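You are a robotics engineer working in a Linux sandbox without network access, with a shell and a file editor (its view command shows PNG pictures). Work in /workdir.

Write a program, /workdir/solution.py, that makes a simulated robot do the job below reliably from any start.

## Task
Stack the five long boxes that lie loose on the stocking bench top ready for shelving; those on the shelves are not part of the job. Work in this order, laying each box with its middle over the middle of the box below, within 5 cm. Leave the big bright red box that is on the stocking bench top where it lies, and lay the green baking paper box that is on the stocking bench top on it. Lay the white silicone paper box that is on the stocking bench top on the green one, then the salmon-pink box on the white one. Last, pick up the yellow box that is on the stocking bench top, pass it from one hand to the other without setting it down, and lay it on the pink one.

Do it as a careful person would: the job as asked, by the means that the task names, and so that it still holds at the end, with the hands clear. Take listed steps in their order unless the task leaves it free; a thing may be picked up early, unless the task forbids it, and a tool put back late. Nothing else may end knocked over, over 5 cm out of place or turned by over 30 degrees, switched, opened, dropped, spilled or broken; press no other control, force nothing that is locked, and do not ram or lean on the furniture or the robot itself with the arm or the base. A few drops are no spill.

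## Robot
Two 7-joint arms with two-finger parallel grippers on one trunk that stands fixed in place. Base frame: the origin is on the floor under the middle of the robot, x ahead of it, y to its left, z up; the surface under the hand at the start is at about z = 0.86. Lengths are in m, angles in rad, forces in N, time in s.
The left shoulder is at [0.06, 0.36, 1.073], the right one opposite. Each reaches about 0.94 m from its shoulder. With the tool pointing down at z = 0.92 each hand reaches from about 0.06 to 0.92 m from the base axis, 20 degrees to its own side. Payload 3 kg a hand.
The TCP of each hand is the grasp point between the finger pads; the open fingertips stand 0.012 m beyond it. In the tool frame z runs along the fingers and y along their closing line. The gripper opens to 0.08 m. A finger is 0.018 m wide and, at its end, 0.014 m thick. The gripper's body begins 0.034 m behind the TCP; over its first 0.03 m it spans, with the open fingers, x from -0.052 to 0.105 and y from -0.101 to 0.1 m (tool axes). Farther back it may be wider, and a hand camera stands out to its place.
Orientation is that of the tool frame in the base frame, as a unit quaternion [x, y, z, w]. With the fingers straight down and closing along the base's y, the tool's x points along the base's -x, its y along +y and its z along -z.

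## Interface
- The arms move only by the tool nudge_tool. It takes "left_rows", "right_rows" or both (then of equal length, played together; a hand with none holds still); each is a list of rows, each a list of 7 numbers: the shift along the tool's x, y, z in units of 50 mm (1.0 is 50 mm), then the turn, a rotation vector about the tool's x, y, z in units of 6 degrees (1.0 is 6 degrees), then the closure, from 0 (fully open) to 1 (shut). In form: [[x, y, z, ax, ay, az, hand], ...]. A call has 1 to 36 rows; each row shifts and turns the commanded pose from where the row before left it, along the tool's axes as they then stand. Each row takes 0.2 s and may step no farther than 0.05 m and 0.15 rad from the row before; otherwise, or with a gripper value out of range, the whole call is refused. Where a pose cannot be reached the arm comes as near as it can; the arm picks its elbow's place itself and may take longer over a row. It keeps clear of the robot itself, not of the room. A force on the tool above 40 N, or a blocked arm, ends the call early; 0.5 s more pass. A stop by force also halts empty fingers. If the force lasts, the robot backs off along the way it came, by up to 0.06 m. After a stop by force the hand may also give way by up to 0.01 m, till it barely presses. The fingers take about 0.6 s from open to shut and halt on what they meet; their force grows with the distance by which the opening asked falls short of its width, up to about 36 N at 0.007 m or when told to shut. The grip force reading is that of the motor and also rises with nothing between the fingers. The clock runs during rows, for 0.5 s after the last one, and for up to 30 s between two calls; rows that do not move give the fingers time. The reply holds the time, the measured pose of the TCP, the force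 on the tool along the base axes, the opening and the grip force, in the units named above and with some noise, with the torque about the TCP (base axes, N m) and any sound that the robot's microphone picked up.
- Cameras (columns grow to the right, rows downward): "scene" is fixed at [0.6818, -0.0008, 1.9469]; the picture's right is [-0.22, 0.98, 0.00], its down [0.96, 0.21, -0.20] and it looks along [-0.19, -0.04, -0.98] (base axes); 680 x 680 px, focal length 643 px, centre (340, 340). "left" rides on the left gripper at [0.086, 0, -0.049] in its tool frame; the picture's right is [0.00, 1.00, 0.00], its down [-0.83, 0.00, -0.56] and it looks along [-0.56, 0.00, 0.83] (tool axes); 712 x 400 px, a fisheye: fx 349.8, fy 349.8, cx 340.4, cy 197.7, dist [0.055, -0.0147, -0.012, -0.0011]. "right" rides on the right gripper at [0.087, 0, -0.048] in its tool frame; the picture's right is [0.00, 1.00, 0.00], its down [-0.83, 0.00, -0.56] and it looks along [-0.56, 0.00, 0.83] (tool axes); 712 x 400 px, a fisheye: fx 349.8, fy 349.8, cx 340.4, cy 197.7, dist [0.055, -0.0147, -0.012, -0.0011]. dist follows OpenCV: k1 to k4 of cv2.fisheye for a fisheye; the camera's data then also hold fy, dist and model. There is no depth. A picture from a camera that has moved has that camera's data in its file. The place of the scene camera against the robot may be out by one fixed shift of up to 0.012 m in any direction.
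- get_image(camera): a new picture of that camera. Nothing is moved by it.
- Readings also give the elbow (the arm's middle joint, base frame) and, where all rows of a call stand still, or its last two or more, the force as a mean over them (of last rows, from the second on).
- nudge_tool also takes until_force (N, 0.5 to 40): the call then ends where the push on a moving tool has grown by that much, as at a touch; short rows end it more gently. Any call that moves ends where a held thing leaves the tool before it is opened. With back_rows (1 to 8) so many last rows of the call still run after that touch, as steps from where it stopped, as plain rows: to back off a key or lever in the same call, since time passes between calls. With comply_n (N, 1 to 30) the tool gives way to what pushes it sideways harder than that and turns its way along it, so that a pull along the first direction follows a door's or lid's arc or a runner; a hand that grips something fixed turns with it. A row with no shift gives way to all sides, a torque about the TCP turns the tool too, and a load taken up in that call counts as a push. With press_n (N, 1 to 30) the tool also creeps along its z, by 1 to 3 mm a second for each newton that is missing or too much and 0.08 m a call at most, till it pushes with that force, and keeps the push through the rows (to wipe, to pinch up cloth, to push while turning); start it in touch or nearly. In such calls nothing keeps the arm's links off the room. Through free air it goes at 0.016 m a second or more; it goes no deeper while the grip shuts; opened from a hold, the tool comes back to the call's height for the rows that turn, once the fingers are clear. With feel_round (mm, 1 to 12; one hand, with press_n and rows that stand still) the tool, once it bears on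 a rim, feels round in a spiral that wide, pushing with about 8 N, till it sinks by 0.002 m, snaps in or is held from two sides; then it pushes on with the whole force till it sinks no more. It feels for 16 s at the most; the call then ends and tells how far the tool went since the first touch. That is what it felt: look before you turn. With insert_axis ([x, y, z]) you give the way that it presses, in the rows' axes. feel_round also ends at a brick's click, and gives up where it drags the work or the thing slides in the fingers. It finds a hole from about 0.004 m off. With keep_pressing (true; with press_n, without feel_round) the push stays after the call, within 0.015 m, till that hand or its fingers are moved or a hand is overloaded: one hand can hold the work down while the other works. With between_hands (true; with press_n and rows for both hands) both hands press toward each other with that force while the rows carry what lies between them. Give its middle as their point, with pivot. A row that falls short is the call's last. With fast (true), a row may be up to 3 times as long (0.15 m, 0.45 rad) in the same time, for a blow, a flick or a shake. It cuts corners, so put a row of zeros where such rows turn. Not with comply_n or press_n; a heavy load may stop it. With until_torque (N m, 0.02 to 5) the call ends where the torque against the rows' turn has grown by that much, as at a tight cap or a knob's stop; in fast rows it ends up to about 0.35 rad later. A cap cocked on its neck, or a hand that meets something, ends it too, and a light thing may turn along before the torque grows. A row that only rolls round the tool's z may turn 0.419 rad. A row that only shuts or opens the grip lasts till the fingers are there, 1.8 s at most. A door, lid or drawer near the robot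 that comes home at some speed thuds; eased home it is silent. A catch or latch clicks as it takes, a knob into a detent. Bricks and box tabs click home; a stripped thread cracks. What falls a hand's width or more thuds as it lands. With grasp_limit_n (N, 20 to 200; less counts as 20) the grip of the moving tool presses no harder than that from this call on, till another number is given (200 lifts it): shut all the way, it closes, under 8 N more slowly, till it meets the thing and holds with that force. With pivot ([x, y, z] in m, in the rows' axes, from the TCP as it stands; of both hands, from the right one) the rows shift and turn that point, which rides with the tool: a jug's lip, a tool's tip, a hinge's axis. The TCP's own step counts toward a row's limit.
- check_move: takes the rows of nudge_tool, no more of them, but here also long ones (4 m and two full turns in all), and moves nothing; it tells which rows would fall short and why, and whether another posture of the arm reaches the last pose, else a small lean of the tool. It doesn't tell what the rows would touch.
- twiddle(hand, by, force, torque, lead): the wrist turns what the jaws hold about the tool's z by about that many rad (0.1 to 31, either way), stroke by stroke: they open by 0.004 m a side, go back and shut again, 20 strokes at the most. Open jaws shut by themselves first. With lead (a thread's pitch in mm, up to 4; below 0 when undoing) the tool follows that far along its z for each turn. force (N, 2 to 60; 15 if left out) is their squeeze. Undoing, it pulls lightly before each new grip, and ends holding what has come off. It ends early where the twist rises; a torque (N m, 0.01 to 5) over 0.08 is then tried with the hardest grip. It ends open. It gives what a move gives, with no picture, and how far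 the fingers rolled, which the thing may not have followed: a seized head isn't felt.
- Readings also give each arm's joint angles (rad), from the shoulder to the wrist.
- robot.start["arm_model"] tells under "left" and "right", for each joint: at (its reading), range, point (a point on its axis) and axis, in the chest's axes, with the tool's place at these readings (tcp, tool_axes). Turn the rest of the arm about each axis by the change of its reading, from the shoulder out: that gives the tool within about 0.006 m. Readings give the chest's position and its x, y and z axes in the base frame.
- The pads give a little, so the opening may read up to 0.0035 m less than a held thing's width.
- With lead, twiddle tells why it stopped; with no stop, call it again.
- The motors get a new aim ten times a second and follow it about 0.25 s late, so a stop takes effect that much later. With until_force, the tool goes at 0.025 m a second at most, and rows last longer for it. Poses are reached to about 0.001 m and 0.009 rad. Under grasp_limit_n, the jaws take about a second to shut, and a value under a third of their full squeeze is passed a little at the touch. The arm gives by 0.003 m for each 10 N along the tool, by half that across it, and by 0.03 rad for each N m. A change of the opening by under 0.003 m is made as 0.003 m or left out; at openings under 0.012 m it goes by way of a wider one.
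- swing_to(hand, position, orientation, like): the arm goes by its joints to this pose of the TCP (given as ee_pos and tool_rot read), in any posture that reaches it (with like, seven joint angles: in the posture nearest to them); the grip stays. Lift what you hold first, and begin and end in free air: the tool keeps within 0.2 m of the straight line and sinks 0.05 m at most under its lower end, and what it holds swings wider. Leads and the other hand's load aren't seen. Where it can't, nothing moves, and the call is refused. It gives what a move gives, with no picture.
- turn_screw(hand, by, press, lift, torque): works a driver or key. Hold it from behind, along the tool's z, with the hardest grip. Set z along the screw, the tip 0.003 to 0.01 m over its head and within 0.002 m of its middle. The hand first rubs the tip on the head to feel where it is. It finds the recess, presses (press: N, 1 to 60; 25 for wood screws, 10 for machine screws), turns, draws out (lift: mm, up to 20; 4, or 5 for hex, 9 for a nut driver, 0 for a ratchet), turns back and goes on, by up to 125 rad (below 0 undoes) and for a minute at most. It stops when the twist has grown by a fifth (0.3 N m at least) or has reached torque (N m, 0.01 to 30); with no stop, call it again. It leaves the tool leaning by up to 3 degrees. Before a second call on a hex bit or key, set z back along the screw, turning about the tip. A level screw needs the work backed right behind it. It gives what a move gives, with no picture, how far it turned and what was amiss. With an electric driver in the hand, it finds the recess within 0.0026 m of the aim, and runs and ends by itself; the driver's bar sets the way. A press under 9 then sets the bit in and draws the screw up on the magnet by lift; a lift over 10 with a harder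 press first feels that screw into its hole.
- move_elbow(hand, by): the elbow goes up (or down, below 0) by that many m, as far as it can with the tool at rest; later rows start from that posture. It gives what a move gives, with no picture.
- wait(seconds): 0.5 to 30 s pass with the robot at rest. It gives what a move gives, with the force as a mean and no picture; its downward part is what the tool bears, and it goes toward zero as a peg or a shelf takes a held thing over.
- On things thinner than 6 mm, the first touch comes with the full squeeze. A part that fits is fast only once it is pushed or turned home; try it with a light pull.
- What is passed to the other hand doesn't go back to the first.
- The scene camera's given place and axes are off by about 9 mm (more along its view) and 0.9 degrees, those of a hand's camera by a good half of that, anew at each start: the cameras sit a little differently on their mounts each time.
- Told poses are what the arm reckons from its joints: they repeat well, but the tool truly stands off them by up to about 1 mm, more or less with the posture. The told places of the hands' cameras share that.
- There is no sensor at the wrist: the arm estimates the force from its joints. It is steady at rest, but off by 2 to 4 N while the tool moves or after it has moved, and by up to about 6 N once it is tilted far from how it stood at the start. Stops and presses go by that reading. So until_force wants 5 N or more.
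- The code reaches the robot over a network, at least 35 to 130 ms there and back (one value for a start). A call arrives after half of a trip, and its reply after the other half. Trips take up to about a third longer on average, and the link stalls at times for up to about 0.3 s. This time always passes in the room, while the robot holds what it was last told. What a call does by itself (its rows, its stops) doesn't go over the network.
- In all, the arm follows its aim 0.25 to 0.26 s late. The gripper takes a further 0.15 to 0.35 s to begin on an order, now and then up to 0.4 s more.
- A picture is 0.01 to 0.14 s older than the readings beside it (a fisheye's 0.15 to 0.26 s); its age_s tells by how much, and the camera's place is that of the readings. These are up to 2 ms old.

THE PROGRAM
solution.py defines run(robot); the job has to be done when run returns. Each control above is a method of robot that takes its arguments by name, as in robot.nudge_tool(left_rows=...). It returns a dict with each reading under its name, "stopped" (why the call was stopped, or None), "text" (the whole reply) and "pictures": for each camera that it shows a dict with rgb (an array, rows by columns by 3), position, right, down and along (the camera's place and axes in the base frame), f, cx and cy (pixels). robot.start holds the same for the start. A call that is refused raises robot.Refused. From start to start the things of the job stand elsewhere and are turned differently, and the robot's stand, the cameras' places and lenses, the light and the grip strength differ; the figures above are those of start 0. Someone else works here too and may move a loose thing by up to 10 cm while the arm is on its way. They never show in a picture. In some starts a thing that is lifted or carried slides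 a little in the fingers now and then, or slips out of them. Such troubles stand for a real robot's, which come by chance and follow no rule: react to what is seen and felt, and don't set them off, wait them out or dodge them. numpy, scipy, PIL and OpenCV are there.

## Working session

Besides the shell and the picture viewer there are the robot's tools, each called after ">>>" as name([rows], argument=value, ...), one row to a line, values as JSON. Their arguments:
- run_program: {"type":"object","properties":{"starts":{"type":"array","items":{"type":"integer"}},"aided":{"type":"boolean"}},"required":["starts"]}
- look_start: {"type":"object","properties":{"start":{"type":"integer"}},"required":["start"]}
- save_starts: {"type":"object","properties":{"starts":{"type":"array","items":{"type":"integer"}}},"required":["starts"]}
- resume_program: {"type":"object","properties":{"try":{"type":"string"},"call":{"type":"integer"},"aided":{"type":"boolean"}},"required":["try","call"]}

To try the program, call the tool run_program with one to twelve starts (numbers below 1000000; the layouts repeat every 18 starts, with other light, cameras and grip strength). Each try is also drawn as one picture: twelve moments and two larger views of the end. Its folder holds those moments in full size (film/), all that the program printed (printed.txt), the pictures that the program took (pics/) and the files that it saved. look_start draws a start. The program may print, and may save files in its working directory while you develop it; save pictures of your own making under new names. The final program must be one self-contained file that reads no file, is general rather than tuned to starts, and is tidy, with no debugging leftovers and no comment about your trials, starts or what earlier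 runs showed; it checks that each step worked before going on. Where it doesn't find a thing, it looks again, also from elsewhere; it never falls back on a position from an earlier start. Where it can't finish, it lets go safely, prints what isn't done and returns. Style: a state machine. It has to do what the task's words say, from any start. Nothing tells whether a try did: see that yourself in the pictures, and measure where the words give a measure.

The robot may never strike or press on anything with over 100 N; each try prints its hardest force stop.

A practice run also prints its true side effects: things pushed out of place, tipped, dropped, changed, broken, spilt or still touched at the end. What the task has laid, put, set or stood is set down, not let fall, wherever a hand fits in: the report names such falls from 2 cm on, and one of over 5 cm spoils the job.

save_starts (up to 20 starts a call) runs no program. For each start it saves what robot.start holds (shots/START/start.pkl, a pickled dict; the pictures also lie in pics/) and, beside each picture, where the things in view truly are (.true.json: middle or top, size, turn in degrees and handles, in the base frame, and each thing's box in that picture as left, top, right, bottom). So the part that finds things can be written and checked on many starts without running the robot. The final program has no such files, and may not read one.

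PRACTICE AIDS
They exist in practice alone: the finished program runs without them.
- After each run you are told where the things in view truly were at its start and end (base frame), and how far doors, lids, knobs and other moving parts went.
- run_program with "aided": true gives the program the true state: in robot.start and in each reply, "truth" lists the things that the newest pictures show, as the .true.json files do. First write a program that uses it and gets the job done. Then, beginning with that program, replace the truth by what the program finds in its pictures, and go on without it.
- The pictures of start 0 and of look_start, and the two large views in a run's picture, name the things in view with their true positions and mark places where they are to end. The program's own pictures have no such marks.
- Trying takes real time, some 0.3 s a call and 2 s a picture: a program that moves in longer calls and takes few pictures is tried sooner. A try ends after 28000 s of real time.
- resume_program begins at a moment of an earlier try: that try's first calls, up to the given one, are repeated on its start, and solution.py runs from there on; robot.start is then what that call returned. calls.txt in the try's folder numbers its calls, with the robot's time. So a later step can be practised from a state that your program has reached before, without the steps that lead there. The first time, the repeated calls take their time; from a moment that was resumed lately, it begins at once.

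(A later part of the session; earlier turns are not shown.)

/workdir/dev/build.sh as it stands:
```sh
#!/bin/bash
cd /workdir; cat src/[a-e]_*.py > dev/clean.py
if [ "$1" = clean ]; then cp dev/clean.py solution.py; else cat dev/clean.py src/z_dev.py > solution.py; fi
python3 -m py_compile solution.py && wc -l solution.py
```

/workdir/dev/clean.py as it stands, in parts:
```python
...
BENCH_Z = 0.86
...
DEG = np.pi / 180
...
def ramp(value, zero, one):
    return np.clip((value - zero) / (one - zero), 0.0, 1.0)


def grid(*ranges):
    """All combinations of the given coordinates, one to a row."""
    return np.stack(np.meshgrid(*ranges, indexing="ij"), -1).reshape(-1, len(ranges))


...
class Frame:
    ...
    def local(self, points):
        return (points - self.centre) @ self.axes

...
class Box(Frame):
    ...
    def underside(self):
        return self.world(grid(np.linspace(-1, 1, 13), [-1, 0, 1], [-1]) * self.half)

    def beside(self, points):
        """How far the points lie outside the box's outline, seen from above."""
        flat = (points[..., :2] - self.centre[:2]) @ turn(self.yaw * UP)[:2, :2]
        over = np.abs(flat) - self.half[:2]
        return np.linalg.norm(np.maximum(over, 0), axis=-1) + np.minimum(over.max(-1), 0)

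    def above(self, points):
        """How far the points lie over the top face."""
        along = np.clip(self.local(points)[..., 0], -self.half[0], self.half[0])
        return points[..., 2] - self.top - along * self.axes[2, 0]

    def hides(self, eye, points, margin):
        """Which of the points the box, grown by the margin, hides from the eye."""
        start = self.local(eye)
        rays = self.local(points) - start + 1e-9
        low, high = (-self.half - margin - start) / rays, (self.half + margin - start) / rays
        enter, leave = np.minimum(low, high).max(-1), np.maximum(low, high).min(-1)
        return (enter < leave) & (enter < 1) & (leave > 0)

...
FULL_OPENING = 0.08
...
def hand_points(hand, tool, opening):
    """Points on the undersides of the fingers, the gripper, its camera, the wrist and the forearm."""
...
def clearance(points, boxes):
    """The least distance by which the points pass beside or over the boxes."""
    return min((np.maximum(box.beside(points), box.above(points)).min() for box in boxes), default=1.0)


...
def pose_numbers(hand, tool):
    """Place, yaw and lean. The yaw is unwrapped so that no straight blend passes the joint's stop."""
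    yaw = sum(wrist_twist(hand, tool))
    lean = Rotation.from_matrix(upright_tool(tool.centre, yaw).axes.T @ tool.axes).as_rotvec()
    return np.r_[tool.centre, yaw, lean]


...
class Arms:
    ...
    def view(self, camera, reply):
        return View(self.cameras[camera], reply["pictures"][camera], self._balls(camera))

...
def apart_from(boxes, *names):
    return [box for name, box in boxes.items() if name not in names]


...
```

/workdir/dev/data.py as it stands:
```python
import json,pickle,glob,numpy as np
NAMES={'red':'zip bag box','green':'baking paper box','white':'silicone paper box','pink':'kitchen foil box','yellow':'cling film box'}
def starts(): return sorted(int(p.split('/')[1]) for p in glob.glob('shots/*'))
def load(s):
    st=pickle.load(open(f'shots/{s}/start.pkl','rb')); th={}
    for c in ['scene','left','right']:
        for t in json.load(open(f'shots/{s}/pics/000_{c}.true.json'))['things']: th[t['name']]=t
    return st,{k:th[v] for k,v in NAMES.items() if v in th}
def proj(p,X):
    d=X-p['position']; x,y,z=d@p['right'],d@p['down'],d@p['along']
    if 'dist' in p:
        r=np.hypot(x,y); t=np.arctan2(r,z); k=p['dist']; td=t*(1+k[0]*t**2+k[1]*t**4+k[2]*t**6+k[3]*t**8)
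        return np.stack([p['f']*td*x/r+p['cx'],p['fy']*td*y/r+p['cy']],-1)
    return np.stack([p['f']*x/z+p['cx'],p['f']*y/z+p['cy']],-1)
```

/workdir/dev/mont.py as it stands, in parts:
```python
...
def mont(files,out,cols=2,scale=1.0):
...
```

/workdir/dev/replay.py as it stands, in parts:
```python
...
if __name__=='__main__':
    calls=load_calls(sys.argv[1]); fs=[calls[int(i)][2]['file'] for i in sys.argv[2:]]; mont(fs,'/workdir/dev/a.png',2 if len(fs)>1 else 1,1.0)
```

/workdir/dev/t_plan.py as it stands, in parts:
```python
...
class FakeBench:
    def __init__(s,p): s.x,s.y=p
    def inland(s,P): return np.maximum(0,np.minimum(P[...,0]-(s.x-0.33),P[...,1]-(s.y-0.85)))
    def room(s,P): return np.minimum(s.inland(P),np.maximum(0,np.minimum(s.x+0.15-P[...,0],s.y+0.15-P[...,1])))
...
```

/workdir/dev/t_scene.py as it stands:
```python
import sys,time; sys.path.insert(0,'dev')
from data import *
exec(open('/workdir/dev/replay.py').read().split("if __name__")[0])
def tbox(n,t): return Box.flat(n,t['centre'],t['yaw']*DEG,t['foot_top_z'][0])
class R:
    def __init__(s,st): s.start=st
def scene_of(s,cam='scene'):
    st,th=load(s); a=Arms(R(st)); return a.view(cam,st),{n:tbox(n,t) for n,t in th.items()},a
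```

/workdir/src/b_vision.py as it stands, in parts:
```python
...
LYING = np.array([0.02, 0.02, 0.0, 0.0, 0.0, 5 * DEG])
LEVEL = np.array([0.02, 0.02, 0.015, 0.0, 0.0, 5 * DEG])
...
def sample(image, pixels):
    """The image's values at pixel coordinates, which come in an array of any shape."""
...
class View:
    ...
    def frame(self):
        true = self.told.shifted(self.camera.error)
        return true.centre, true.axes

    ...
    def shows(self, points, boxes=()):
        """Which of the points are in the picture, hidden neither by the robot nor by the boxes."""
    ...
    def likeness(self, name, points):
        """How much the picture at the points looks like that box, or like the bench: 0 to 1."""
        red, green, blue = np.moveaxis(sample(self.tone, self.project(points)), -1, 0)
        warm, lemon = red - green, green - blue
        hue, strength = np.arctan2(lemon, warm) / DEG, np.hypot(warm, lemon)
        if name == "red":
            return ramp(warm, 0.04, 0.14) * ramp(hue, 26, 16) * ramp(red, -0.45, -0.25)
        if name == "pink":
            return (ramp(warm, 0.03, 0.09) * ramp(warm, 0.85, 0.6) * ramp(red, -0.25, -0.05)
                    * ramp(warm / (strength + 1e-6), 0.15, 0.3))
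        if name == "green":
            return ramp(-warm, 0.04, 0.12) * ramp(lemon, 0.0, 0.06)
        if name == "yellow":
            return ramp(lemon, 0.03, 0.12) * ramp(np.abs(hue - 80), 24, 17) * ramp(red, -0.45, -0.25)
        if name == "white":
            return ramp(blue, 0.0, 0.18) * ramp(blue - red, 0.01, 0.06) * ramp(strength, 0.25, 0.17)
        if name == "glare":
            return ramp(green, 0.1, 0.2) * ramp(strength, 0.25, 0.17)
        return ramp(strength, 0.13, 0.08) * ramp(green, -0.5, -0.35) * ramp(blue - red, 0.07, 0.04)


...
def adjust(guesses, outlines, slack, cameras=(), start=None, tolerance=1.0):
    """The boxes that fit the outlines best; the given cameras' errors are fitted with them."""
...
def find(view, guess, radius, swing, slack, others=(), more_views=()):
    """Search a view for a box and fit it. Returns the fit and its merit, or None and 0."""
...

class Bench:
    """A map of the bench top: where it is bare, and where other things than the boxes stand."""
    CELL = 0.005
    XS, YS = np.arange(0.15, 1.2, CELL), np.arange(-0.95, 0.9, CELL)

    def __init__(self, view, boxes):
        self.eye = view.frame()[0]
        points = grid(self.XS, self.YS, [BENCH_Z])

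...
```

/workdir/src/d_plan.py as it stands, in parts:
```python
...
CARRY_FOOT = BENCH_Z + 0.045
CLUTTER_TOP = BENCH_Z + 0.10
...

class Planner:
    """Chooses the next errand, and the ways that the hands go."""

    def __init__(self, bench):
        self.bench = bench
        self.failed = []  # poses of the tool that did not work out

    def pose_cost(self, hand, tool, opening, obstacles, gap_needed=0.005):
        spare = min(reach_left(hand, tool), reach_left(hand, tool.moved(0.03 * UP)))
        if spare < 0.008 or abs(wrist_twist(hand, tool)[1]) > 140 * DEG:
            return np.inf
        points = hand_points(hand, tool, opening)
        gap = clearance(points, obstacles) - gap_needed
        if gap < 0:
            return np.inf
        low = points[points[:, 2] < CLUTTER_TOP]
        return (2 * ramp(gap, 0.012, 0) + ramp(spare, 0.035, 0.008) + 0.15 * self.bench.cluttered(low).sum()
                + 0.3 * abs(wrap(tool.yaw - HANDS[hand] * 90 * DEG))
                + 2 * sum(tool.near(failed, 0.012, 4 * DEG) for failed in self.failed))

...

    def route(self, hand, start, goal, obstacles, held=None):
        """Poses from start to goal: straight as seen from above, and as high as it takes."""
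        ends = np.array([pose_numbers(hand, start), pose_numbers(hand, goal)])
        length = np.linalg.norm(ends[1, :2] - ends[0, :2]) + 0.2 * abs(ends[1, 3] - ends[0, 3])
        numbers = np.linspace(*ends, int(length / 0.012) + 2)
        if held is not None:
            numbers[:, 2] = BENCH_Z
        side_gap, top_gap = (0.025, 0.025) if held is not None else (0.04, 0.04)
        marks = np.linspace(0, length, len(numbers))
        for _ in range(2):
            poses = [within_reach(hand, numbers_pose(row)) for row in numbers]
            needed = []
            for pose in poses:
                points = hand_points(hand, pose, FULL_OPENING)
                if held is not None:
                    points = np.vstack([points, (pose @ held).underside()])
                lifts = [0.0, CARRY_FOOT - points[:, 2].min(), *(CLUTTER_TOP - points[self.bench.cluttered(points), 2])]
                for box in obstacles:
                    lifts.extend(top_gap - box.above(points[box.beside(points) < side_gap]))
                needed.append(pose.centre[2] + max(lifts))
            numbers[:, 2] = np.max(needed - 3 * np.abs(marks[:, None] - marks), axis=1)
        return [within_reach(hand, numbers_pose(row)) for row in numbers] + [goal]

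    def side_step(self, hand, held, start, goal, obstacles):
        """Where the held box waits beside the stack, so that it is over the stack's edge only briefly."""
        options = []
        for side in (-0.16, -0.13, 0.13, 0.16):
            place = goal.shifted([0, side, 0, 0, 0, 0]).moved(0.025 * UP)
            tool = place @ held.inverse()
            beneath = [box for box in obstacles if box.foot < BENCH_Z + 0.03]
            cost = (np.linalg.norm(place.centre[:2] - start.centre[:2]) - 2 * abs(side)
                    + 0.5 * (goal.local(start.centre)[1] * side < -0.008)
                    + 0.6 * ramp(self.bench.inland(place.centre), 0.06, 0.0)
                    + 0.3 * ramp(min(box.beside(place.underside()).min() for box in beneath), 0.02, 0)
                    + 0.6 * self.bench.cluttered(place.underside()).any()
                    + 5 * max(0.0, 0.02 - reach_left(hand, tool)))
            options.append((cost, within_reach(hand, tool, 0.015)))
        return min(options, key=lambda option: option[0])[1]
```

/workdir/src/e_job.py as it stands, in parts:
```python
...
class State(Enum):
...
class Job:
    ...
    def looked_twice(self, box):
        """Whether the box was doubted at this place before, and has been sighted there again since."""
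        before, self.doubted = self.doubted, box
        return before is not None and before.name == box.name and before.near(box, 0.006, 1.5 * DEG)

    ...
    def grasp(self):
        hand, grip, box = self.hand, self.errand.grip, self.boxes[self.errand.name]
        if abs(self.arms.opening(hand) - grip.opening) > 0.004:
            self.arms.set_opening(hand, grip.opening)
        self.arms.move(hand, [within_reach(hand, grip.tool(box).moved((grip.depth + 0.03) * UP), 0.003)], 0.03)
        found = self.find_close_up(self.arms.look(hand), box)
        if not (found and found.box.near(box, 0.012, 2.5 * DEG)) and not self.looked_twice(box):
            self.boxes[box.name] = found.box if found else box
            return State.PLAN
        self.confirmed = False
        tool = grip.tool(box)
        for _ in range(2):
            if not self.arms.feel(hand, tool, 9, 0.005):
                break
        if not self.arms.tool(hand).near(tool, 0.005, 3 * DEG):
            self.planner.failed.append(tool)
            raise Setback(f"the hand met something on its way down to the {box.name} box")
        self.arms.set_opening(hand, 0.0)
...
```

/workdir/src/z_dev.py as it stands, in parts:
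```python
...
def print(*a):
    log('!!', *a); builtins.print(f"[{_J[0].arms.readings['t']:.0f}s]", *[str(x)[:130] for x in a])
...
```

```bash
cd /workdir && python3 - <<'E'
p='src/b_vision.py'; s=open(p).read()
i=s.index('class Bench:')
s=s[:i]+'''CARTON_TOP = BENCH_Z + 0.175  # the tips of an open carton's flaps
CARTON_OVERHANG = 0.05        # how far those stand out over its walls


class Bench:
    """A map of the bench top: where it is bare, and where other things than the boxes stand."""
    CELL = 0.005
    XS, YS = np.arange(0.15, 1.2, CELL), np.arange(-0.95, 0.9, CELL)

    def __init__(self, view, boxes):
        self.eye = view.frame()[0]
        points = grid(self.XS, self.YS, [BENCH_Z])
        seen = self._image(view.shows(points))
        plain = view.likeness("bench", points) > 0.5
        pale = plain | (view.likeness("glare", points) > 0.5) | (view.likeness("white", points) > 0.5)
        boxed = self._image(np.any([box.hides(self.eye, points, 0.018) for box in boxes], axis=0))
        bare = self._opened(self._image(plain) & seen)
        top = self._extent(bare | boxed, seen)
        free = top & (1 - self._opened(1 - (bare | boxed)))
        clutter = self._opened(self._image(~pale) & seen & top & (1 - boxed))
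        rim, foot = (self._cardboard(view, boxes, height, top) for height in (CARTON_TOP, BENCH_Z))
        carton = rim & (self._distances(1 - foot) < CARTON_OVERHANG)
        self.to_edge, self.to_taken = self._distances(top), self._distances(free)
        self.to_clutter = self._distances(1 - clutter)
        self.to_carton = self._distances(1 - carton) - self._distances(carton)

    def _image(self, mask):
        return np.uint8(mask).reshape(len(self.XS), -1)

    @staticmethod
    def _opened(mask):
        return cv2.morphologyEx(mask, cv2.MORPH_OPEN, np.ones((3, 3), np.uint8))

    def _distances(self, mask):
        """How far each cell of the mask is from the nearest one outside it."""
        return np.minimum(cv2.distanceTransform(np.uint8(mask), cv2.DIST_L2, 5) * self.CELL, 1.0)

    def _extent(self, bench, seen):
        """All that lies beyond the bench's near edge and its right end."""
        votes = np.where(seen, 2.0 * bench - 1, -0.2)[self.XS < 0.8][:, self.YS < 0.3]
        totals = votes[::-1, ::-1].cumsum(0).cumsum(1)[::-1, ::-1]
        near, right = np.unravel_index(totals.argmax(), totals.shape)
        top = np.zeros_like(seen)
        top[max(near, 1):, max(right, 1):] = 1
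        return top

    def _cardboard(self, view, boxes, height, top):
        """The outlines of the large things of brown card, as they show in the plane at that height."""
        points = grid(self.XS, self.YS, [height])
        brown = (view.likeness("card", points) > 0.5) & view.shows(points)
        for box in boxes:
            brown &= ~box.hides(self.eye, points, 0.008) & ~box.hides(self.eye, self._on_bench(points), 0.008)
        brown = cv2.morphologyEx(self._opened(self._image(brown) & top), cv2.MORPH_CLOSE, np.ones((3, 3), np.uint8))
        filled = np.zeros_like(brown)
        for contour in cv2.findContours(brown, cv2.RETR_EXTERNAL, cv2.CHAIN_APPROX_SIMPLE)[0]:
            if cv2.minEnclosingCircle(contour)[1] * self.CELL > 0.06:
                cv2.fillConvexPoly(filled, cv2.convexHull(contour), 1)
        return filled

    def _on_bench(self, points):
        """Where the camera's rays through the points meet the bench."""
        return self.eye + (points - self.eye) * ((self.eye[2] - BENCH_Z) / (self.eye[2] - points[..., 2:]))

    def _read(self, distances, points):
        return sample(distances, (points[..., 1::-1] - [self.YS[0], self.XS[0]]) / self.CELL + 0.5)

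    def inland(self, points):
        """How far the points are from the edge of the bench."""
        return self._read(self.to_edge, points)

    def room(self, points):
        """How far the bench is bare around the points, the five boxes apart."""
        return self._read(self.to_taken, points)

    def cluttered(self, points):
        """Which of the points may lie in one of the other things on the bench."""
        return self._read(self.to_clutter, self._on_bench(points)) < 0.008

    def off_carton(self, points):
        """How far the points are beside the open carton, seen from above."""
        return self._read(self.to_carton, points) - self.CELL
'''
s=s.replace('''        if name == "glare":''','''        if name == "card":
            return ramp(strength, 0.18, 0.28) * ramp(np.abs(hue - 62), 16, 10) * ramp(red, -0.05, -0.15)
        if name == "glare":''')
s=s.replace("brown &= ~box.hides(self.eye, points, 0.008) & ~box.hides(self.eye, self._on_bench(points), 0.008)","brown &= ~box.hides(self.eye, self._on_bench(points), 0.008)")
open(p,'w').write(s)
E
dev/build.sh
cat >> dev/t_scene.py <<'E'
def calibrated(s):
    v,bx,a=scene_of(s); outs=[]
    for n,b in bx.items():
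        f,m=find(v,b,0.06,4*DEG,LEVEL,apart_from(bx,n))
        if m>0.15: outs.append(f.outlines[0])
    if outs: adjust(bx,outs,0*LYING,[v.camera])
    return v,bx,a
E
cat > /tmp/t.py <<'E'
exec(open('/workdir/dev/t_scene.py').read())
ims=[]; 
for s in starts():
    v,bx,a=calibrated(s); px,py=bx['pink'].centre[:2]
    t0=time.time(); b=Bench(v,bx.values()); dt=time.time()-t0
    P=np.array([[px+0.12,py-0.025+w,1.035] for w in np.linspace(-0.16,0.16,9)])
    near=b.XS[np.argmax(b.to_edge.max(1)>0)]; right=b.YS[np.argmax(b.to_edge.max(0)>0)]
    print(s,np.round(v.told.centre[:2],2),'flap',np.round(b.off_carton(P-[0.02,0,0])*1000-20).astype(int),''.join('x' if m else '.' for m in v.shows(P)),f'edge {near-px:.3f} {right-py:.3f} {dt:.2f}s')
    im=np.dstack([(b.to_clutter==0)*255,(b.to_taken>0)*160,(b.to_edge>0)*80]).astype(np.uint8); im[b.to_carton<0]=(0,0,255)
    cv2.putText(im,str(s),(300,20),0,.6,(255,255,255)); ims.append(im)
mont(ims[:36],'dev/a.png',5,1.0)
E
python3 /tmp/t.py
```

```text
1512 solution.py
0 [ 0.68 -0.  ] flap [ -7 -10 -10 -10 -10  -5  15  54  94] xxxxxxx.. edge -0.355 -0.785 0.20s
1 [ 0.6  -0.05] flap [ -7 -10 -10 -10 -10 -10 -10   0  38] xxxxxxx.. edge -0.350 -0.825 0.20s
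2 [ 0.81 -0.09] flap [ -7 -10 -10 -10 -10 -10 -10  -7  28] xxxxxxx.. edge -0.350 -0.805 0.20s
3 [ 0.66 -0.09] flap [ -7 -10 -10 -10 -10 -10 -10 -10  -4] xxxxxxxxx edge -0.355 -0.825 0.21s
4 [0.74 0.01] flap [ -7 -10 -10 -10 -10 -10 -10 -10  -7] xxxxxxxxx edge -0.350 -0.825 0.20s
5 [ 0.47 -0.21] flap [-4 -5 -5 -5 -5 -5 -5 -5 11] xxxxxxxx. edge -0.355 -0.825 0.20s
6 [0.62 0.05] flap [ -7 -10 -10 -10 -10 -10 -10 -10  -7] xxxxxxxxx edge -0.355 -0.825 0.21s
7 [ 0.76 -0.09] flap [ -7 -10 -10 -10 -10 -10 -10 -10  13] xxxxxxxx. edge -0.350 -0.830 0.22s
8 [0.68 0.01] flap [ -3 -10 -10 -10 -10 -10 -10 -10  -4] xxxxxxxxx edge -0.355 -0.830 0.20s
9 [0.58 0.16] flap [ 0 -5 -5 -5 -5 -5 -5 -5 -4] xxxxxxxxx edge -0.355 -0.825 0.21s
10 [ 0.65 -0.14] flap [ -5 -10 -10 -10 -10 -10 -10 -10  -4] xxxxxxxxx edge -0.355 -0.825 0.20s
11 [0.45 0.25] flap [-3 -5 -5 -5 -5 -5 -5 -5  0] xxxxxxxxx edge -0.355 -0.715 0.20s
12 [ 0.64 -0.  ] flap [ -7 -10 -10 -10 -10 -10 -10 -10  -7] xxxxxxxxx edge -0.350 -0.825 0.21s
13 [0.66 0.04] flap [-3 -5 -5 -5 -5 -5 -5  0 34] xxxxxxx.. edge -0.355 -0.825 0.20s
14 [ 0.73 -0.03] flap [ -7 -10 -10 -10 -10 -10 -10 -10  -7] xxxxxxxxx edge -0.355 -0.830 0.20s
15 [0.53 0.08] flap [-3 -5 -5 -5 -5 -5 -5 -5 -3] xxxxxxxxx edge -0.355 -0.825 0.20s
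16 [0.88 0.32] flap [ -7 -10 -10 -10 -10 -10 -10 -10  -7] xxxxxxxxx edge -0.355 -0.825 0.20s
17 [0.82 0.1 ] flap [ -7 -10 -10 -10 -10 -10 -10   0  38] xxxxxxx.. edge -0.350 -0.830 0.21s
100 [ 0.6  -0.14] flap [-4 -5 -5 -5 -5 -5 -5 -5 -3] xxxxxxxxx edge -0.355 -0.740 0.20s
101 [0.61 0.41] flap [ -7 -10 -10 -10 -10 -10 -10 -10  -7] xxxxxxxxx edge -0.355 -0.825 0.21s
102 [ 0.63 -0.16] flap [ -7 -10 -10 -10 -10 -10 -10 -10  -7] xxxxxxxxx edge -0.350 -0.755 0.20s
103 [1.03 0.23] flap [ -7 -10 -10 -10 -10 -10 -10 -10  -7] xxxxxxxxx edge -0.350 -0.825 0.20s
104 [ 0.83 -0.11] flap [ -7 -10 -10 -10 -10 -10 -10 -10  -7] xxxxxxxxx edge -0.350 -0.800 0.21s
105 [0.74 0.07] flap [ -7 -10 -10 -10 -10 -10 -10  -7  28] xxxxxxx.. edge -0.355 -0.830 0.20s
106 [ 0.67 -0.19] flap [ -7 -10 -10 -10 -10 -10 -10 -10  -4] xxxxxxxxx edge -0.350 -0.830 0.20s
107 [0.65 0.01] flap [975 975 975 975 975 975 975 975 975] xxx...... edge -0.350 -0.810 0.20s
108 [0.78 0.14] flap [  2 -10 -10 -10 -10 -10 -10 -10  11] xxxxxxxx. edge -0.350 -0.825 0.20s
109 [0.58 0.21] flap [  0 -10 -10 -10 -10 -10 -10 -10  -4] xxxxxxxxx edge -0.355 -0.825 0.20s
110 [ 0.8  -0.01] flap [ -7 -10 -10 -10 -10 -10 -10 -10  -7] xxxxxxxxx edge -0.355 -0.765 0.21s
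111 [0.79 0.27] flap [ -7 -10 -10 -10 -10 -10 -10 -10  -7] xxxxxxxxx edge -0.355 -0.825 0.20s
112 [ 0.64 -0.17] flap [-3 -5 -5 -5 -5 -5 -5 -5  0] xxxxxxxxx edge -0.355 -0.830 0.20s
113 [ 0.57 -0.29] flap [-4 -5 -5 -5 -5 -5 -5 -5  3] xxxxxxxxx edge -0.350 -0.685 0.20s
114 [0.64 0.1 ] flap [  0 -10 -10 -10 -10 -10 -10 -10  -7] xxxxxxxxx edge -0.350 -0.825 0.20s
115 [ 0.4  -0.08] flap [-4 -5 -5 -5 -5 -5 -5 11 49] xxxxxxx.. edge -0.355 -0.830 0.20s
116 [0.7 0. ] flap [ -4 -10 -10 -10 -10 -10 -10 -10  -7] xxxxxxxxx edge -0.355 -0.825 0.20s
117 [0.82 0.03] flap [ -7 -10 -10 -10 -10 -10 -10  18  58] xxxxxxx.. edge -0.350 -0.825 0.21s
118 [0.4 0.2] flap [-4 -5 -5 -5 -5 -5 -5 -4 24] xxxxxxx.. edge -0.355 -0.830 0.20s
119 [0.46 0.04] flap [-4 -5 -5 -5 -5 -5 -5 -5  3] xxxxxxxxx edge -0.355 -0.555 0.20s
120 [0.62 0.1 ] flap [ -7 -10 -10 -10 -10 -10 -10 -10  -7] xxxxxxxxx edge -0.350 -0.825 0.20s
121 [0.72 0.03] flap [ -4 -10 -10 -10 -10 -10 -10 -10  -7] xxxxxxxxx edge -0.350 -0.765 0.21s
122 [0.92 0.03] flap [ -7 -10 -10 -10 -10 -10 -10 -10   0] xxxxxxxx. edge -0.350 -0.825 0.21s
123 [0.58 0.06] flap [-3 -5 -5 -5 -5 -5 -5 -5 -3] xxxxxxxxx edge -0.355 -0.825 0.20s
124 [0.9  0.24] flap [ -7 -10 -10 -10 -10 -10 -10 -10  -7] xxxxxxxxx edge -0.355 -0.825 0.20s
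125 [0.66 0.29] flap [ -7 -10 -10 -10 -10 -10 -10 -10  -7] xxxxxxxxx edge -0.355 -0.830 0.21s
126 [0.7  0.17] flap [ -7 -10 -10 -10 -10 -10  -5  -5  -3] xxxxxxxxx edge -0.355 -0.825 0.20s
127 [0.26 0.24] flap [37 22 -4 -5 -5 -5 -5 -4 24] ...xxxx.. edge -0.355 -0.830 0.21s
128 [0.71 0.09] flap [ -7 -10 -10 -10 -10 -10   0  38  78] xxxxxx... edge -0.350 -0.830 0.20s
129 [ 0.28 -0.09] flap [-5 -5 -5 -5 -5  0 17 51 91] xxxxxxx.. edge -0.355 -0.525 0.20s
130 [0.55 0.14] flap [ -4 -10 -10 -10 -10 -10 -10 -10  -7] xxxxxxxxx edge -0.350 -0.830 0.20s
131 [ 0.8  -0.21] flap [ -7 -10 -10 -10 -10 -10 -10 -10  18] xxxxxxxx. edge -0.350 -0.730 0.21s
132 [ 0.6  -0.03] flap [ -3 -10 -10 -10 -10 -10  -5  -5   7] xxxxxxxx. edge -0.365 -0.825 0.20s
133 [0.54 0.  ] flap [-3 -5 -5 -5 -5 -5 -5 -5 -3] xxxxxxxxx edge -0.355 -0.825 0.21s
134 [0.87 0.13] flap [ -7 -10 -10 -10 -10 -10 -10 -10   4] xxxxxxxx. edge -0.370 -0.825 0.20s
135 [ 0.45 -0.1 ] flap [-4 -5 -5 -5 -5 -5 -5 -5  3] xxxxxxxxx edge -0.355 -0.705 0.20s
136 [0.86 0.04] flap [ -7 -10 -10 -10 -10 -10 -10   8  48] xxxxxxx.. edge -0.350 -0.825 0.20s
137 [0.69 0.22] flap [ -7 -10 -10 -10 -10 -10   8  48  88] xxxxxx... edge -0.360 -0.830 0.20s
138 [ 0.66 -0.07] flap [ -7 -10 -10 -10 -10 -10 -10 -10  -7] xxxxxxxxx edge -0.350 -0.825 0.20s
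139 [0.85 0.04] flap [ -7 -10 -10 -10 -10 -10 -10 -10  -7] xxxxxxxxx edge -0.355 -0.825 0.21s
```

View /workdir/dev/a.png

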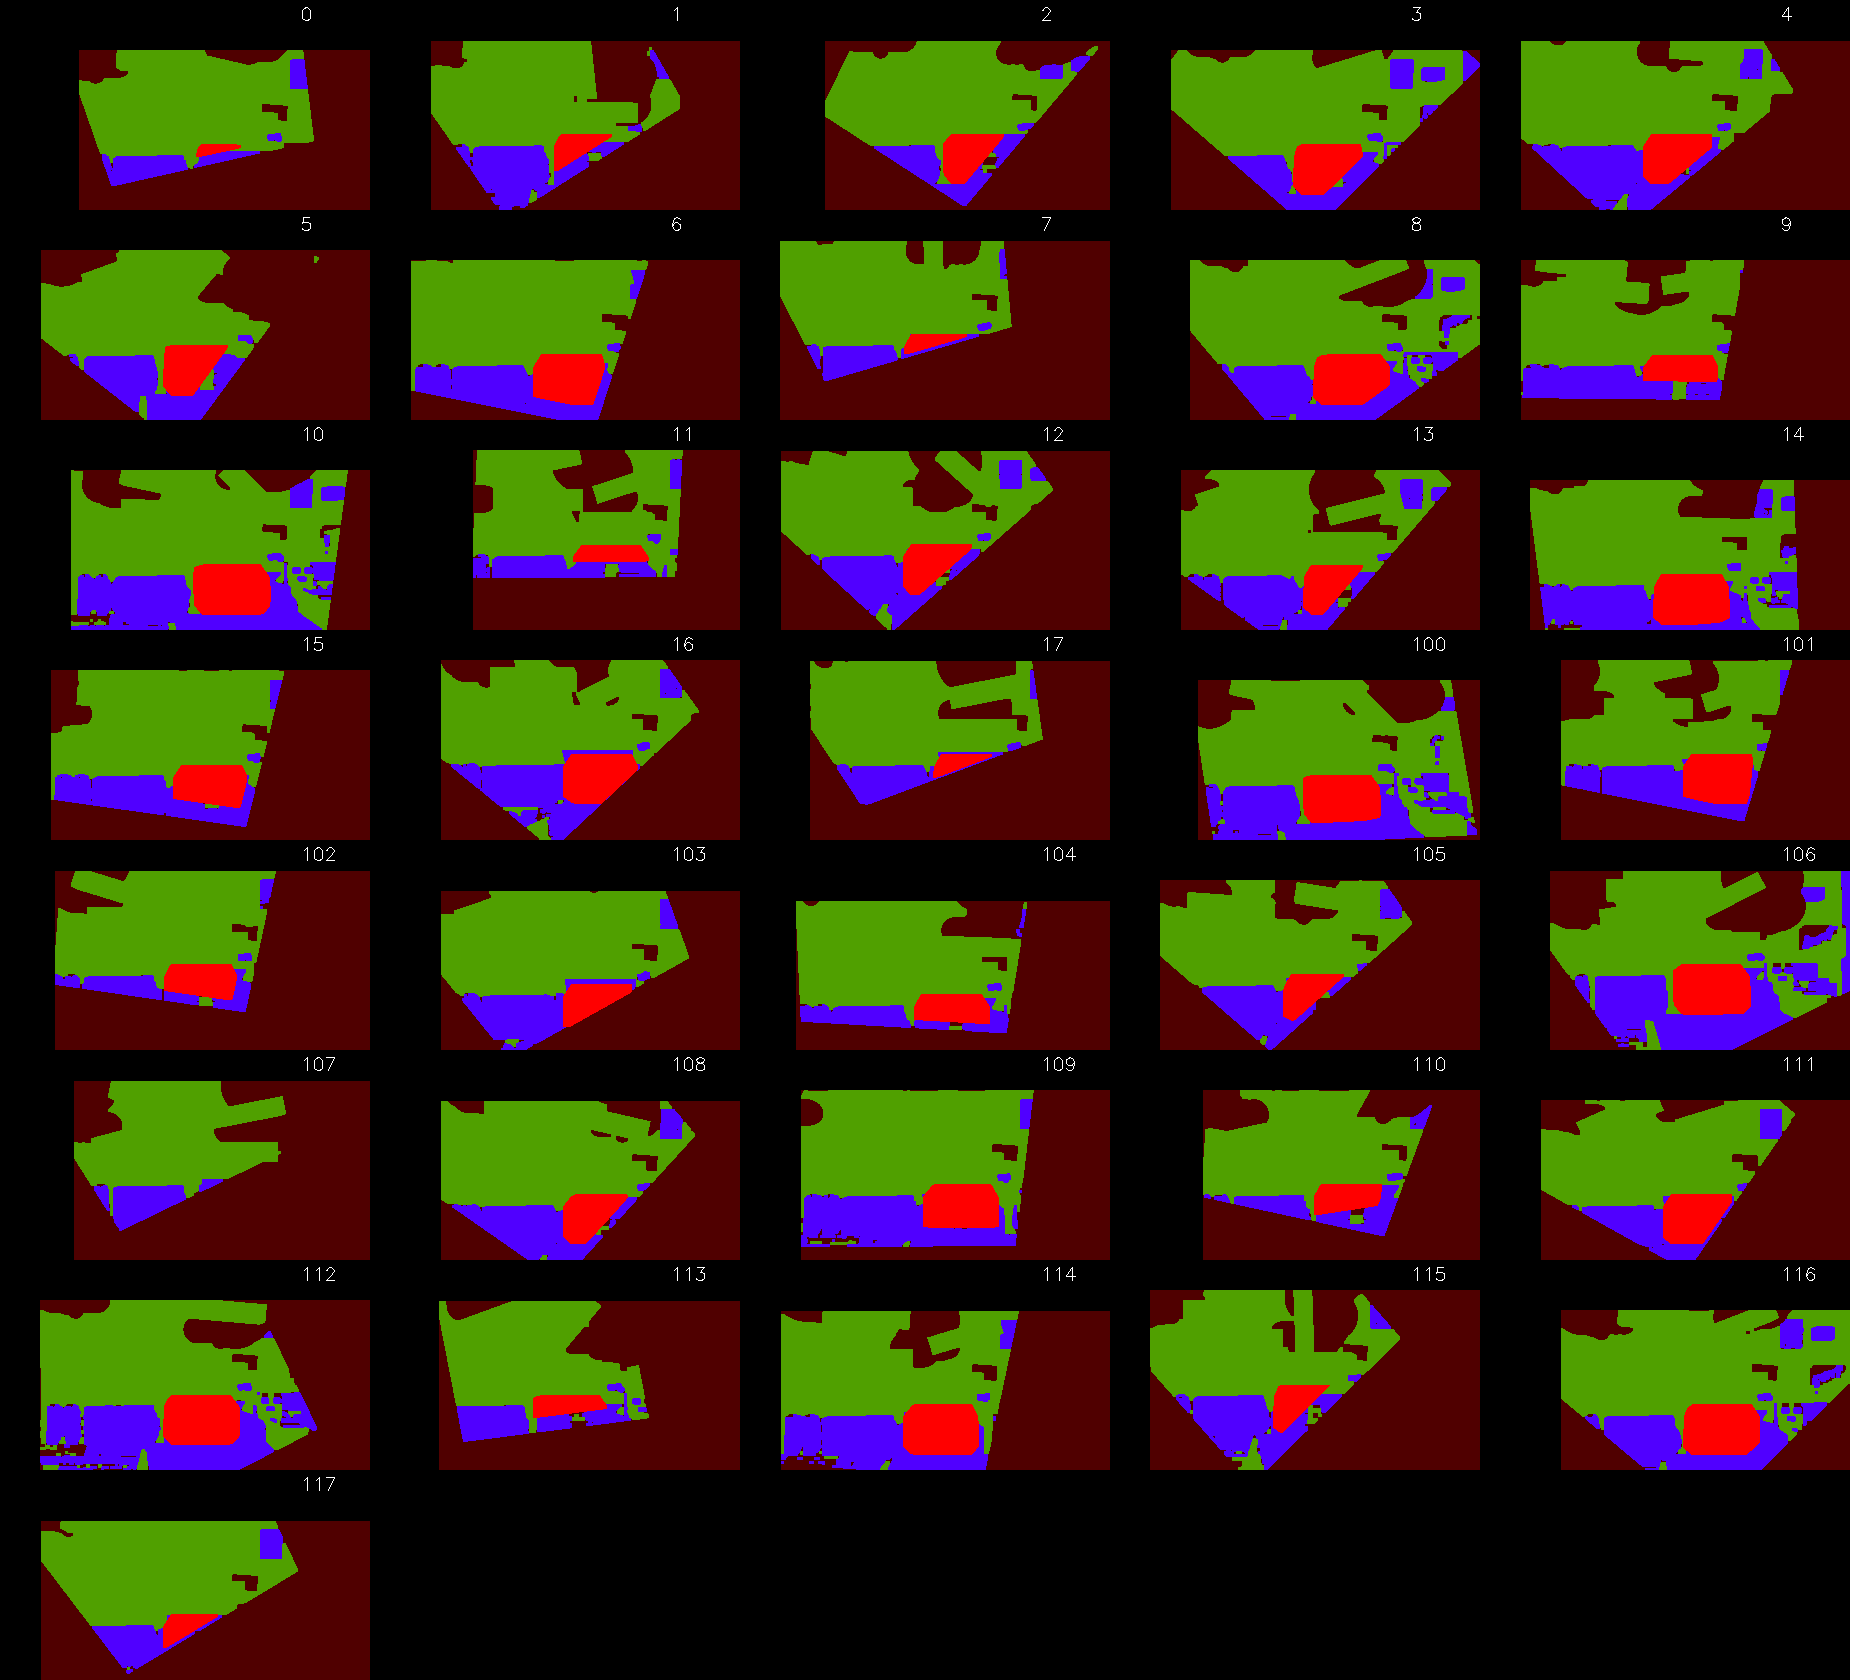

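```bash
cd /workdir && python3 - <<'E'
p='src/b_vision.py'; s=open(p).read()
s=s.replace('''        rim, foot = (self._cardboard(view, boxes, height, top) for height in (CARTON_TOP, BENCH_Z))
        carton = rim & (self._distances(1 - foot) < CARTON_OVERHANG)
        self.to_edge, self.to_taken = self._distances(top), self._distances(free)
        self.to_clutter = self._distances(1 - clutter)
        self.to_carton = self._distances(1 - carton) - self._distances(carton)
''','''        self.to_edge, self.to_taken, self.to_clutter = map(self._distances, (top, free, 1 - clutter))
        rim, foot = (self._cardboard(view, boxes, height, top) for height in (CARTON_TOP, BENCH_Z))
        self.carton = self._bounds(view, rim & (self._distances(1 - foot) < CARTON_OVERHANG))
''')
s=s.replace('''        """The outlines of the large things of brown card, as they show in the plane at that height."""''','''        """The outline of the largest thing of brown card, as it shows in the plane at that height."""''')
s=s.replace('''        for contour in cv2.findContours(brown, cv2.RETR_EXTERNAL, cv2.CHAIN_APPROX_SIMPLE)[0]:
            if cv2.minEnclosingCircle(contour)[1] * self.CELL > 0.06:
                cv2.fillConvexPoly(filled, cv2.convexHull(contour), 1)
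        return filled
''','''        contours = cv2.findContours(brown, cv2.RETR_EXTERNAL, cv2.CHAIN_APPROX_SIMPLE)[0]
        for contour in sorted(contours, key=cv2.contourArea)[-1:]:
            cv2.fillConvexPoly(filled, cv2.convexHull(contour), 1)
        return filled

    def _bounds(self, view, carton):
        """The carton's near side and its two ends. An end that is out of view is taken to be far off."""
        rows, columns = np.nonzero(carton)
        if not len(rows):
            return self.XS[-1], 0.0, 0.0
        near, ends = self.XS[rows.min()], self.YS[[columns.min(), columns.max()]]
        past_ends = np.array([[near + 0.015, y, CARTON_TOP] for y in ends + [-0.025, 0.025]])
        return near, *(ends + ~view.shows(past_ends) * [-0.15, 0.35])
''')
s=s.replace('''        """How far the points are beside the open carton, seen from above."""
        return self._read(self.to_carton, points) - self.CELL
''','''        """The least distance by which the points pass beside or over the open carton."""
        near, right, left = self.carton
        x, y, z = points.T
        return np.max([near - x, right - y, y - left, z - CARTON_TOP], axis=0).min()
''')
open(p,'w').write(s)

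p='src/d_plan.py'; s=open(p).read()
s=s.replace('''        gap = clearance(points, obstacles) - gap_needed
''','''        gap = min(clearance(points, obstacles), self.bench.off_carton(points) + 0.003) - gap_needed
''')
i=s.index('    def route('); j=s.index('    def side_step(')
s=s[:i]+'''    def route(self, hand, start, goal, obstacles, held=None):
        """Poses from start to goal: straight as seen from above, or bent to keep off the carton."""
        ends = np.array([pose_numbers(hand, start), pose_numbers(hand, goal)])
        length = np.linalg.norm(ends[1, :2] - ends[0, :2]) + 0.2 * abs(ends[1, 3] - ends[0, 3])
        marks = np.linspace(0, length, int(length / 0.012) + 2)
        options = []
        for bend in (0.0, 0.06, 0.12, 0.18):
            numbers = np.linspace(*ends, len(marks))
            numbers[:, 0] -= np.minimum(bend, np.minimum(marks, length - marks))
            poses = self.lifted(hand, numbers, marks, obstacles, held)
            gaps = [self.bench.off_carton(part) for pose in poses for part in swept_parts(hand, pose, held)]
            options.append((np.sum(ramp(np.array(gaps), 0.035, -0.035) ** 2) + bend, poses))
            if min(gaps) > 0.035:
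                break
        return min(options, key=lambda option: option[0])[1] + [goal]

    def lifted(self, hand, numbers, marks, obstacles, held):
        """The poses along a way, as high as it takes. A held box goes no higher than that."""
        if held is not None:
            numbers[:, 2] = BENCH_Z
        gap = 0.025 if held is not None else 0.04
        for _ in range(2):
            needed = []
            for pose in (within_reach(hand, numbers_pose(row)) for row in numbers):
                points = np.vstack(swept_parts(hand, pose, held))
                lifts = [0.0, CARRY_FOOT - points[:, 2].min(), *(CLUTTER_TOP - points[self.bench.cluttered(points), 2])]
                for box in obstacles:
                    lifts.extend(gap - box.above(points[box.beside(points) < gap]))
                needed.append(pose.centre[2] + max(lifts))
            numbers[:, 2] = np.max(needed - 3 * np.abs(marks[:, None] - marks), axis=1)
        return [within_reach(hand, numbers_pose(row)) for row in numbers]

'''+s[j:]
s=s.replace('''                    + 0.6 * self.bench.cluttered(place.underside()).any()
''','''                    + 0.6 * self.bench.cluttered(place.underside()).any()
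                    + 3 * ramp(self.bench.off_carton(np.vstack(swept_parts(hand, tool, held))), 0.05, 0.01)
''')
s=s.replace('''class Planner:''','''def swept_parts(hand, tool, held):
    """Points of the hand, and of the box in it if there is one."""
    return [hand_points(hand, tool, FULL_OPENING)] + ([(tool @ held).underside()] if held else [])


class Planner:''')
open(p,'w').write(s)

p='src/e_job.py'; s=open(p).read()
s=s.replace("""        if not (found and found.box.near(box, 0.012, 2.5 * DEG)) and not self.looked_twice(box):
            self.boxes[box.name] = found.box if found else box
            return State.PLAN
""","""        in_place = found and found.box.near(box, 0.03, 2.5 * DEG) and abs(box.local(found.box.centre)[1]) < 0.007
        if not in_place and not self.looked_twice(box):
            return State.SIGHT
""")
open(p,'w').write(s)

p='dev/t_plan.py'; s=open(p).read()
s=s.replace("if __name__","""    def off_carton(s,P): return np.max([s.x+0.117-P[:,0],s.y-0.025-0.18-P[:,1],P[:,1]-s.y-0.15,P[:,2]-CARTON_TOP],axis=0).min()
if __name__""").replace("P[...,0]-(s.x-0.33),P[...,1]-(s.y-0.85)","P[...,0]-(s.x-0.353),P[...,1]-(s.y-0.827)")
open(p,'w').write(s)
E
dev/build.sh; python3 dev/t_plan.py
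cat > /tmp/t.py <<'E'
exec(open('/workdir/dev/t_scene.py').read())
out=[]
for s in starts():
    v,bx,a=calibrated(s); px,py=bx['pink'].centre[:2]
    b=Bench(v,bx.values()); out.append(f"{s}:{np.round((np.array(b.carton)-[px+0.12,py-0.025-0.174,py-0.025+0.171])*1000).astype(int).tolist()}")
print(' '.join(out))
E
python3 /tmp/t.py
```

```text
1536 solution.py
0  wR>(0.82,-0.36,-90)[0.038,0.015,0.080,0,0]c5.9 gRc0.1 wRc1.1 pL>(0.64,0.16,-105)c0.3 pRc0.7 yL@(0.53,0.00)c3.1 0.9s
1  gR[0,0.015,0.080,0,0]c1.2 wRc0.6 pL>(0.70,0.06,-90)c0.3 pRc0.2 yL@(0.50,0.08)c3.9 0.5s
2  gR[0,0.019,0.080,0,0]c3.2 wRc1.4 pL[0.02,0.023,0.080,0,0]c1.4 yR@(0.50,0.24)c3.7 0.3s
3  wR>(0.82,-0.42,-90)[0,0.015,0.080,0,0]c3.1 gRc0.3 wRc1.0 pL>(0.50,-0.18,-90)c0.0 pRc0.0 yL@(0.53,0.00)c3.0 1.0s
4  gRc0.4 wR[0.02,0.023,0.080,0,0]c2.8 pRc0.5 yL@(0.50,0.00)c2.9 0.1s
5  gR[-0.02,0.023,0.080,0,0]c1.1 wRc0.6 pRc0.4 yL@(0.41,0.00)c3.4 0.1s
6  gRc0.0 wRc0.8 pR[0,0.023,0.080,0,11]c3.4 yL@(0.47,0.00)c3.0 0.1s
7  wR>(0.72,-0.38,90)[0.02,0.015,0.080,0,0]c3.8 gRc0.8 wRc0.9 pRc0.2 yL@(0.38,0.00)c3.9 0.8s
8  gLc0.2 wR[0,0.023,0.080,0,-5]c2.8 pLc0.9 yL@(0.53,0.16)c3.3 0.1s
9  gR[0,0.019,0.080,0,0]c1.5 wRc0.4 pR[0.02,0.023,0.080,0,5]c2.9 yL@(0.53,0.16)c2.9 0.2s
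10  gL[0,0.015,0.080,0,0]c1.3 wRc0.5 pLc0.0 yR@(0.53,0.32)c3.3 0.1s
11  gRc0.1 wRc0.7 pLc0.0 yR@(0.38,0.00)c3.0 0.1s
12  gR[0,0.015,0.080,0,0]c1.3 wRc1.0 pRc0.0 yL@(0.38,0.00)c3.3 0.1s
13  gR[0,0.015,0.080,0,0]c1.4 wRc0.8 pL[0.038,0.023,0.080,0,0]c1.5 yL@(0.47,0.00)c2.9 0.2s
14  gRc0.1 wR[0,0.023,0.080,0,5]c2.5 pL>(0.56,0.00,-90)c0.7 pRc0.3 yL@(0.59,0.08)c2.9 0.4s
15  wR>(0.56,0.06,90)[0,0.015,0.080,0,5]c4.0 gRc0.1 wR[0,0.019,0.080,0,0]c0.8 pR[0.038,0.023,0.080,0,0]c1.8 yL@(0.50,0.00)c2.9 0.6s
16  gR[0,0.019,0.080,0,0]c1.6 wR[-0.02,0.023,0.080,0,0]c1.4 pLc0.1 yL@(0.44,0.32)c3.2 0.2s
17  gRc0.3 wRc1.8 pL[0.038,0.018,0.080,8,0]c3.0 yL@(0.44,0.16)c3.1 0.2s
0:[-5, -1, 224] 1:[-5, -11, 279] 2:[-5, -16, 289] 3:[-5, -16, -16] 4:[-5, -16, -21] 5:[0, -16, 309] 6:[-5, -16, 344] 7:[-5, -11, 304] 8:[-5, -16, 19] 9:[0, -16, 359] 10:[-5, -16, 24] 11:[0, -16, 14] 12:[-5, -16, 329] 13:[0, -16, 284] 14:[-5, -16, 19] 15:[0, -16, 354] 16:[-5, -16, 9] 17:[-5, -16, 279] 100:[0, -16, 24] 101:[-5, -16, -16] 102:[-5, -11, 354] 103:[-5, -16, -21] 104:[-5, -11, 19] 105:[-5, -16, 289] 106:[-5, -16, 24] 107:[-5, 9, 104] 108:[-5, -16, 309] 109:[-5, -16, 14] 110:[-5, -11, 329] 111:[-5, -16, 329] 112:[0, -16, 19] 113:[0, -16, 4] 114:[-5, -16, 14] 115:[0, -16, 269] 116:[-5, -16, 19] 117:[-5, -16, 259] 118:[0, -16, 294] 119:[0, -16, 19] 120:[-5, -21, 329] 121:[-5, -11, -21] 122:[-5, -16, 319] 123:[0, -16, 19] 124:[-5, -16, 4] 125:[-5, -16, 354] 126:[-5, -16, -16] 127:[65, -16, -241] 128:[-5, -11, 239] 129:[0, -16, -121] 130:[-5, -16, 14] 131:[-5, -11, 299] 132:[-5, -16, 314] 133:[0, -16, 349] 134:[-5, -16, 314] 135:[0, -11, 19] 136:[-5, -11, 269] 137:[-5, -16, 229] 138:[-5, -16, -21] 139:[-5, -11, 19]
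```

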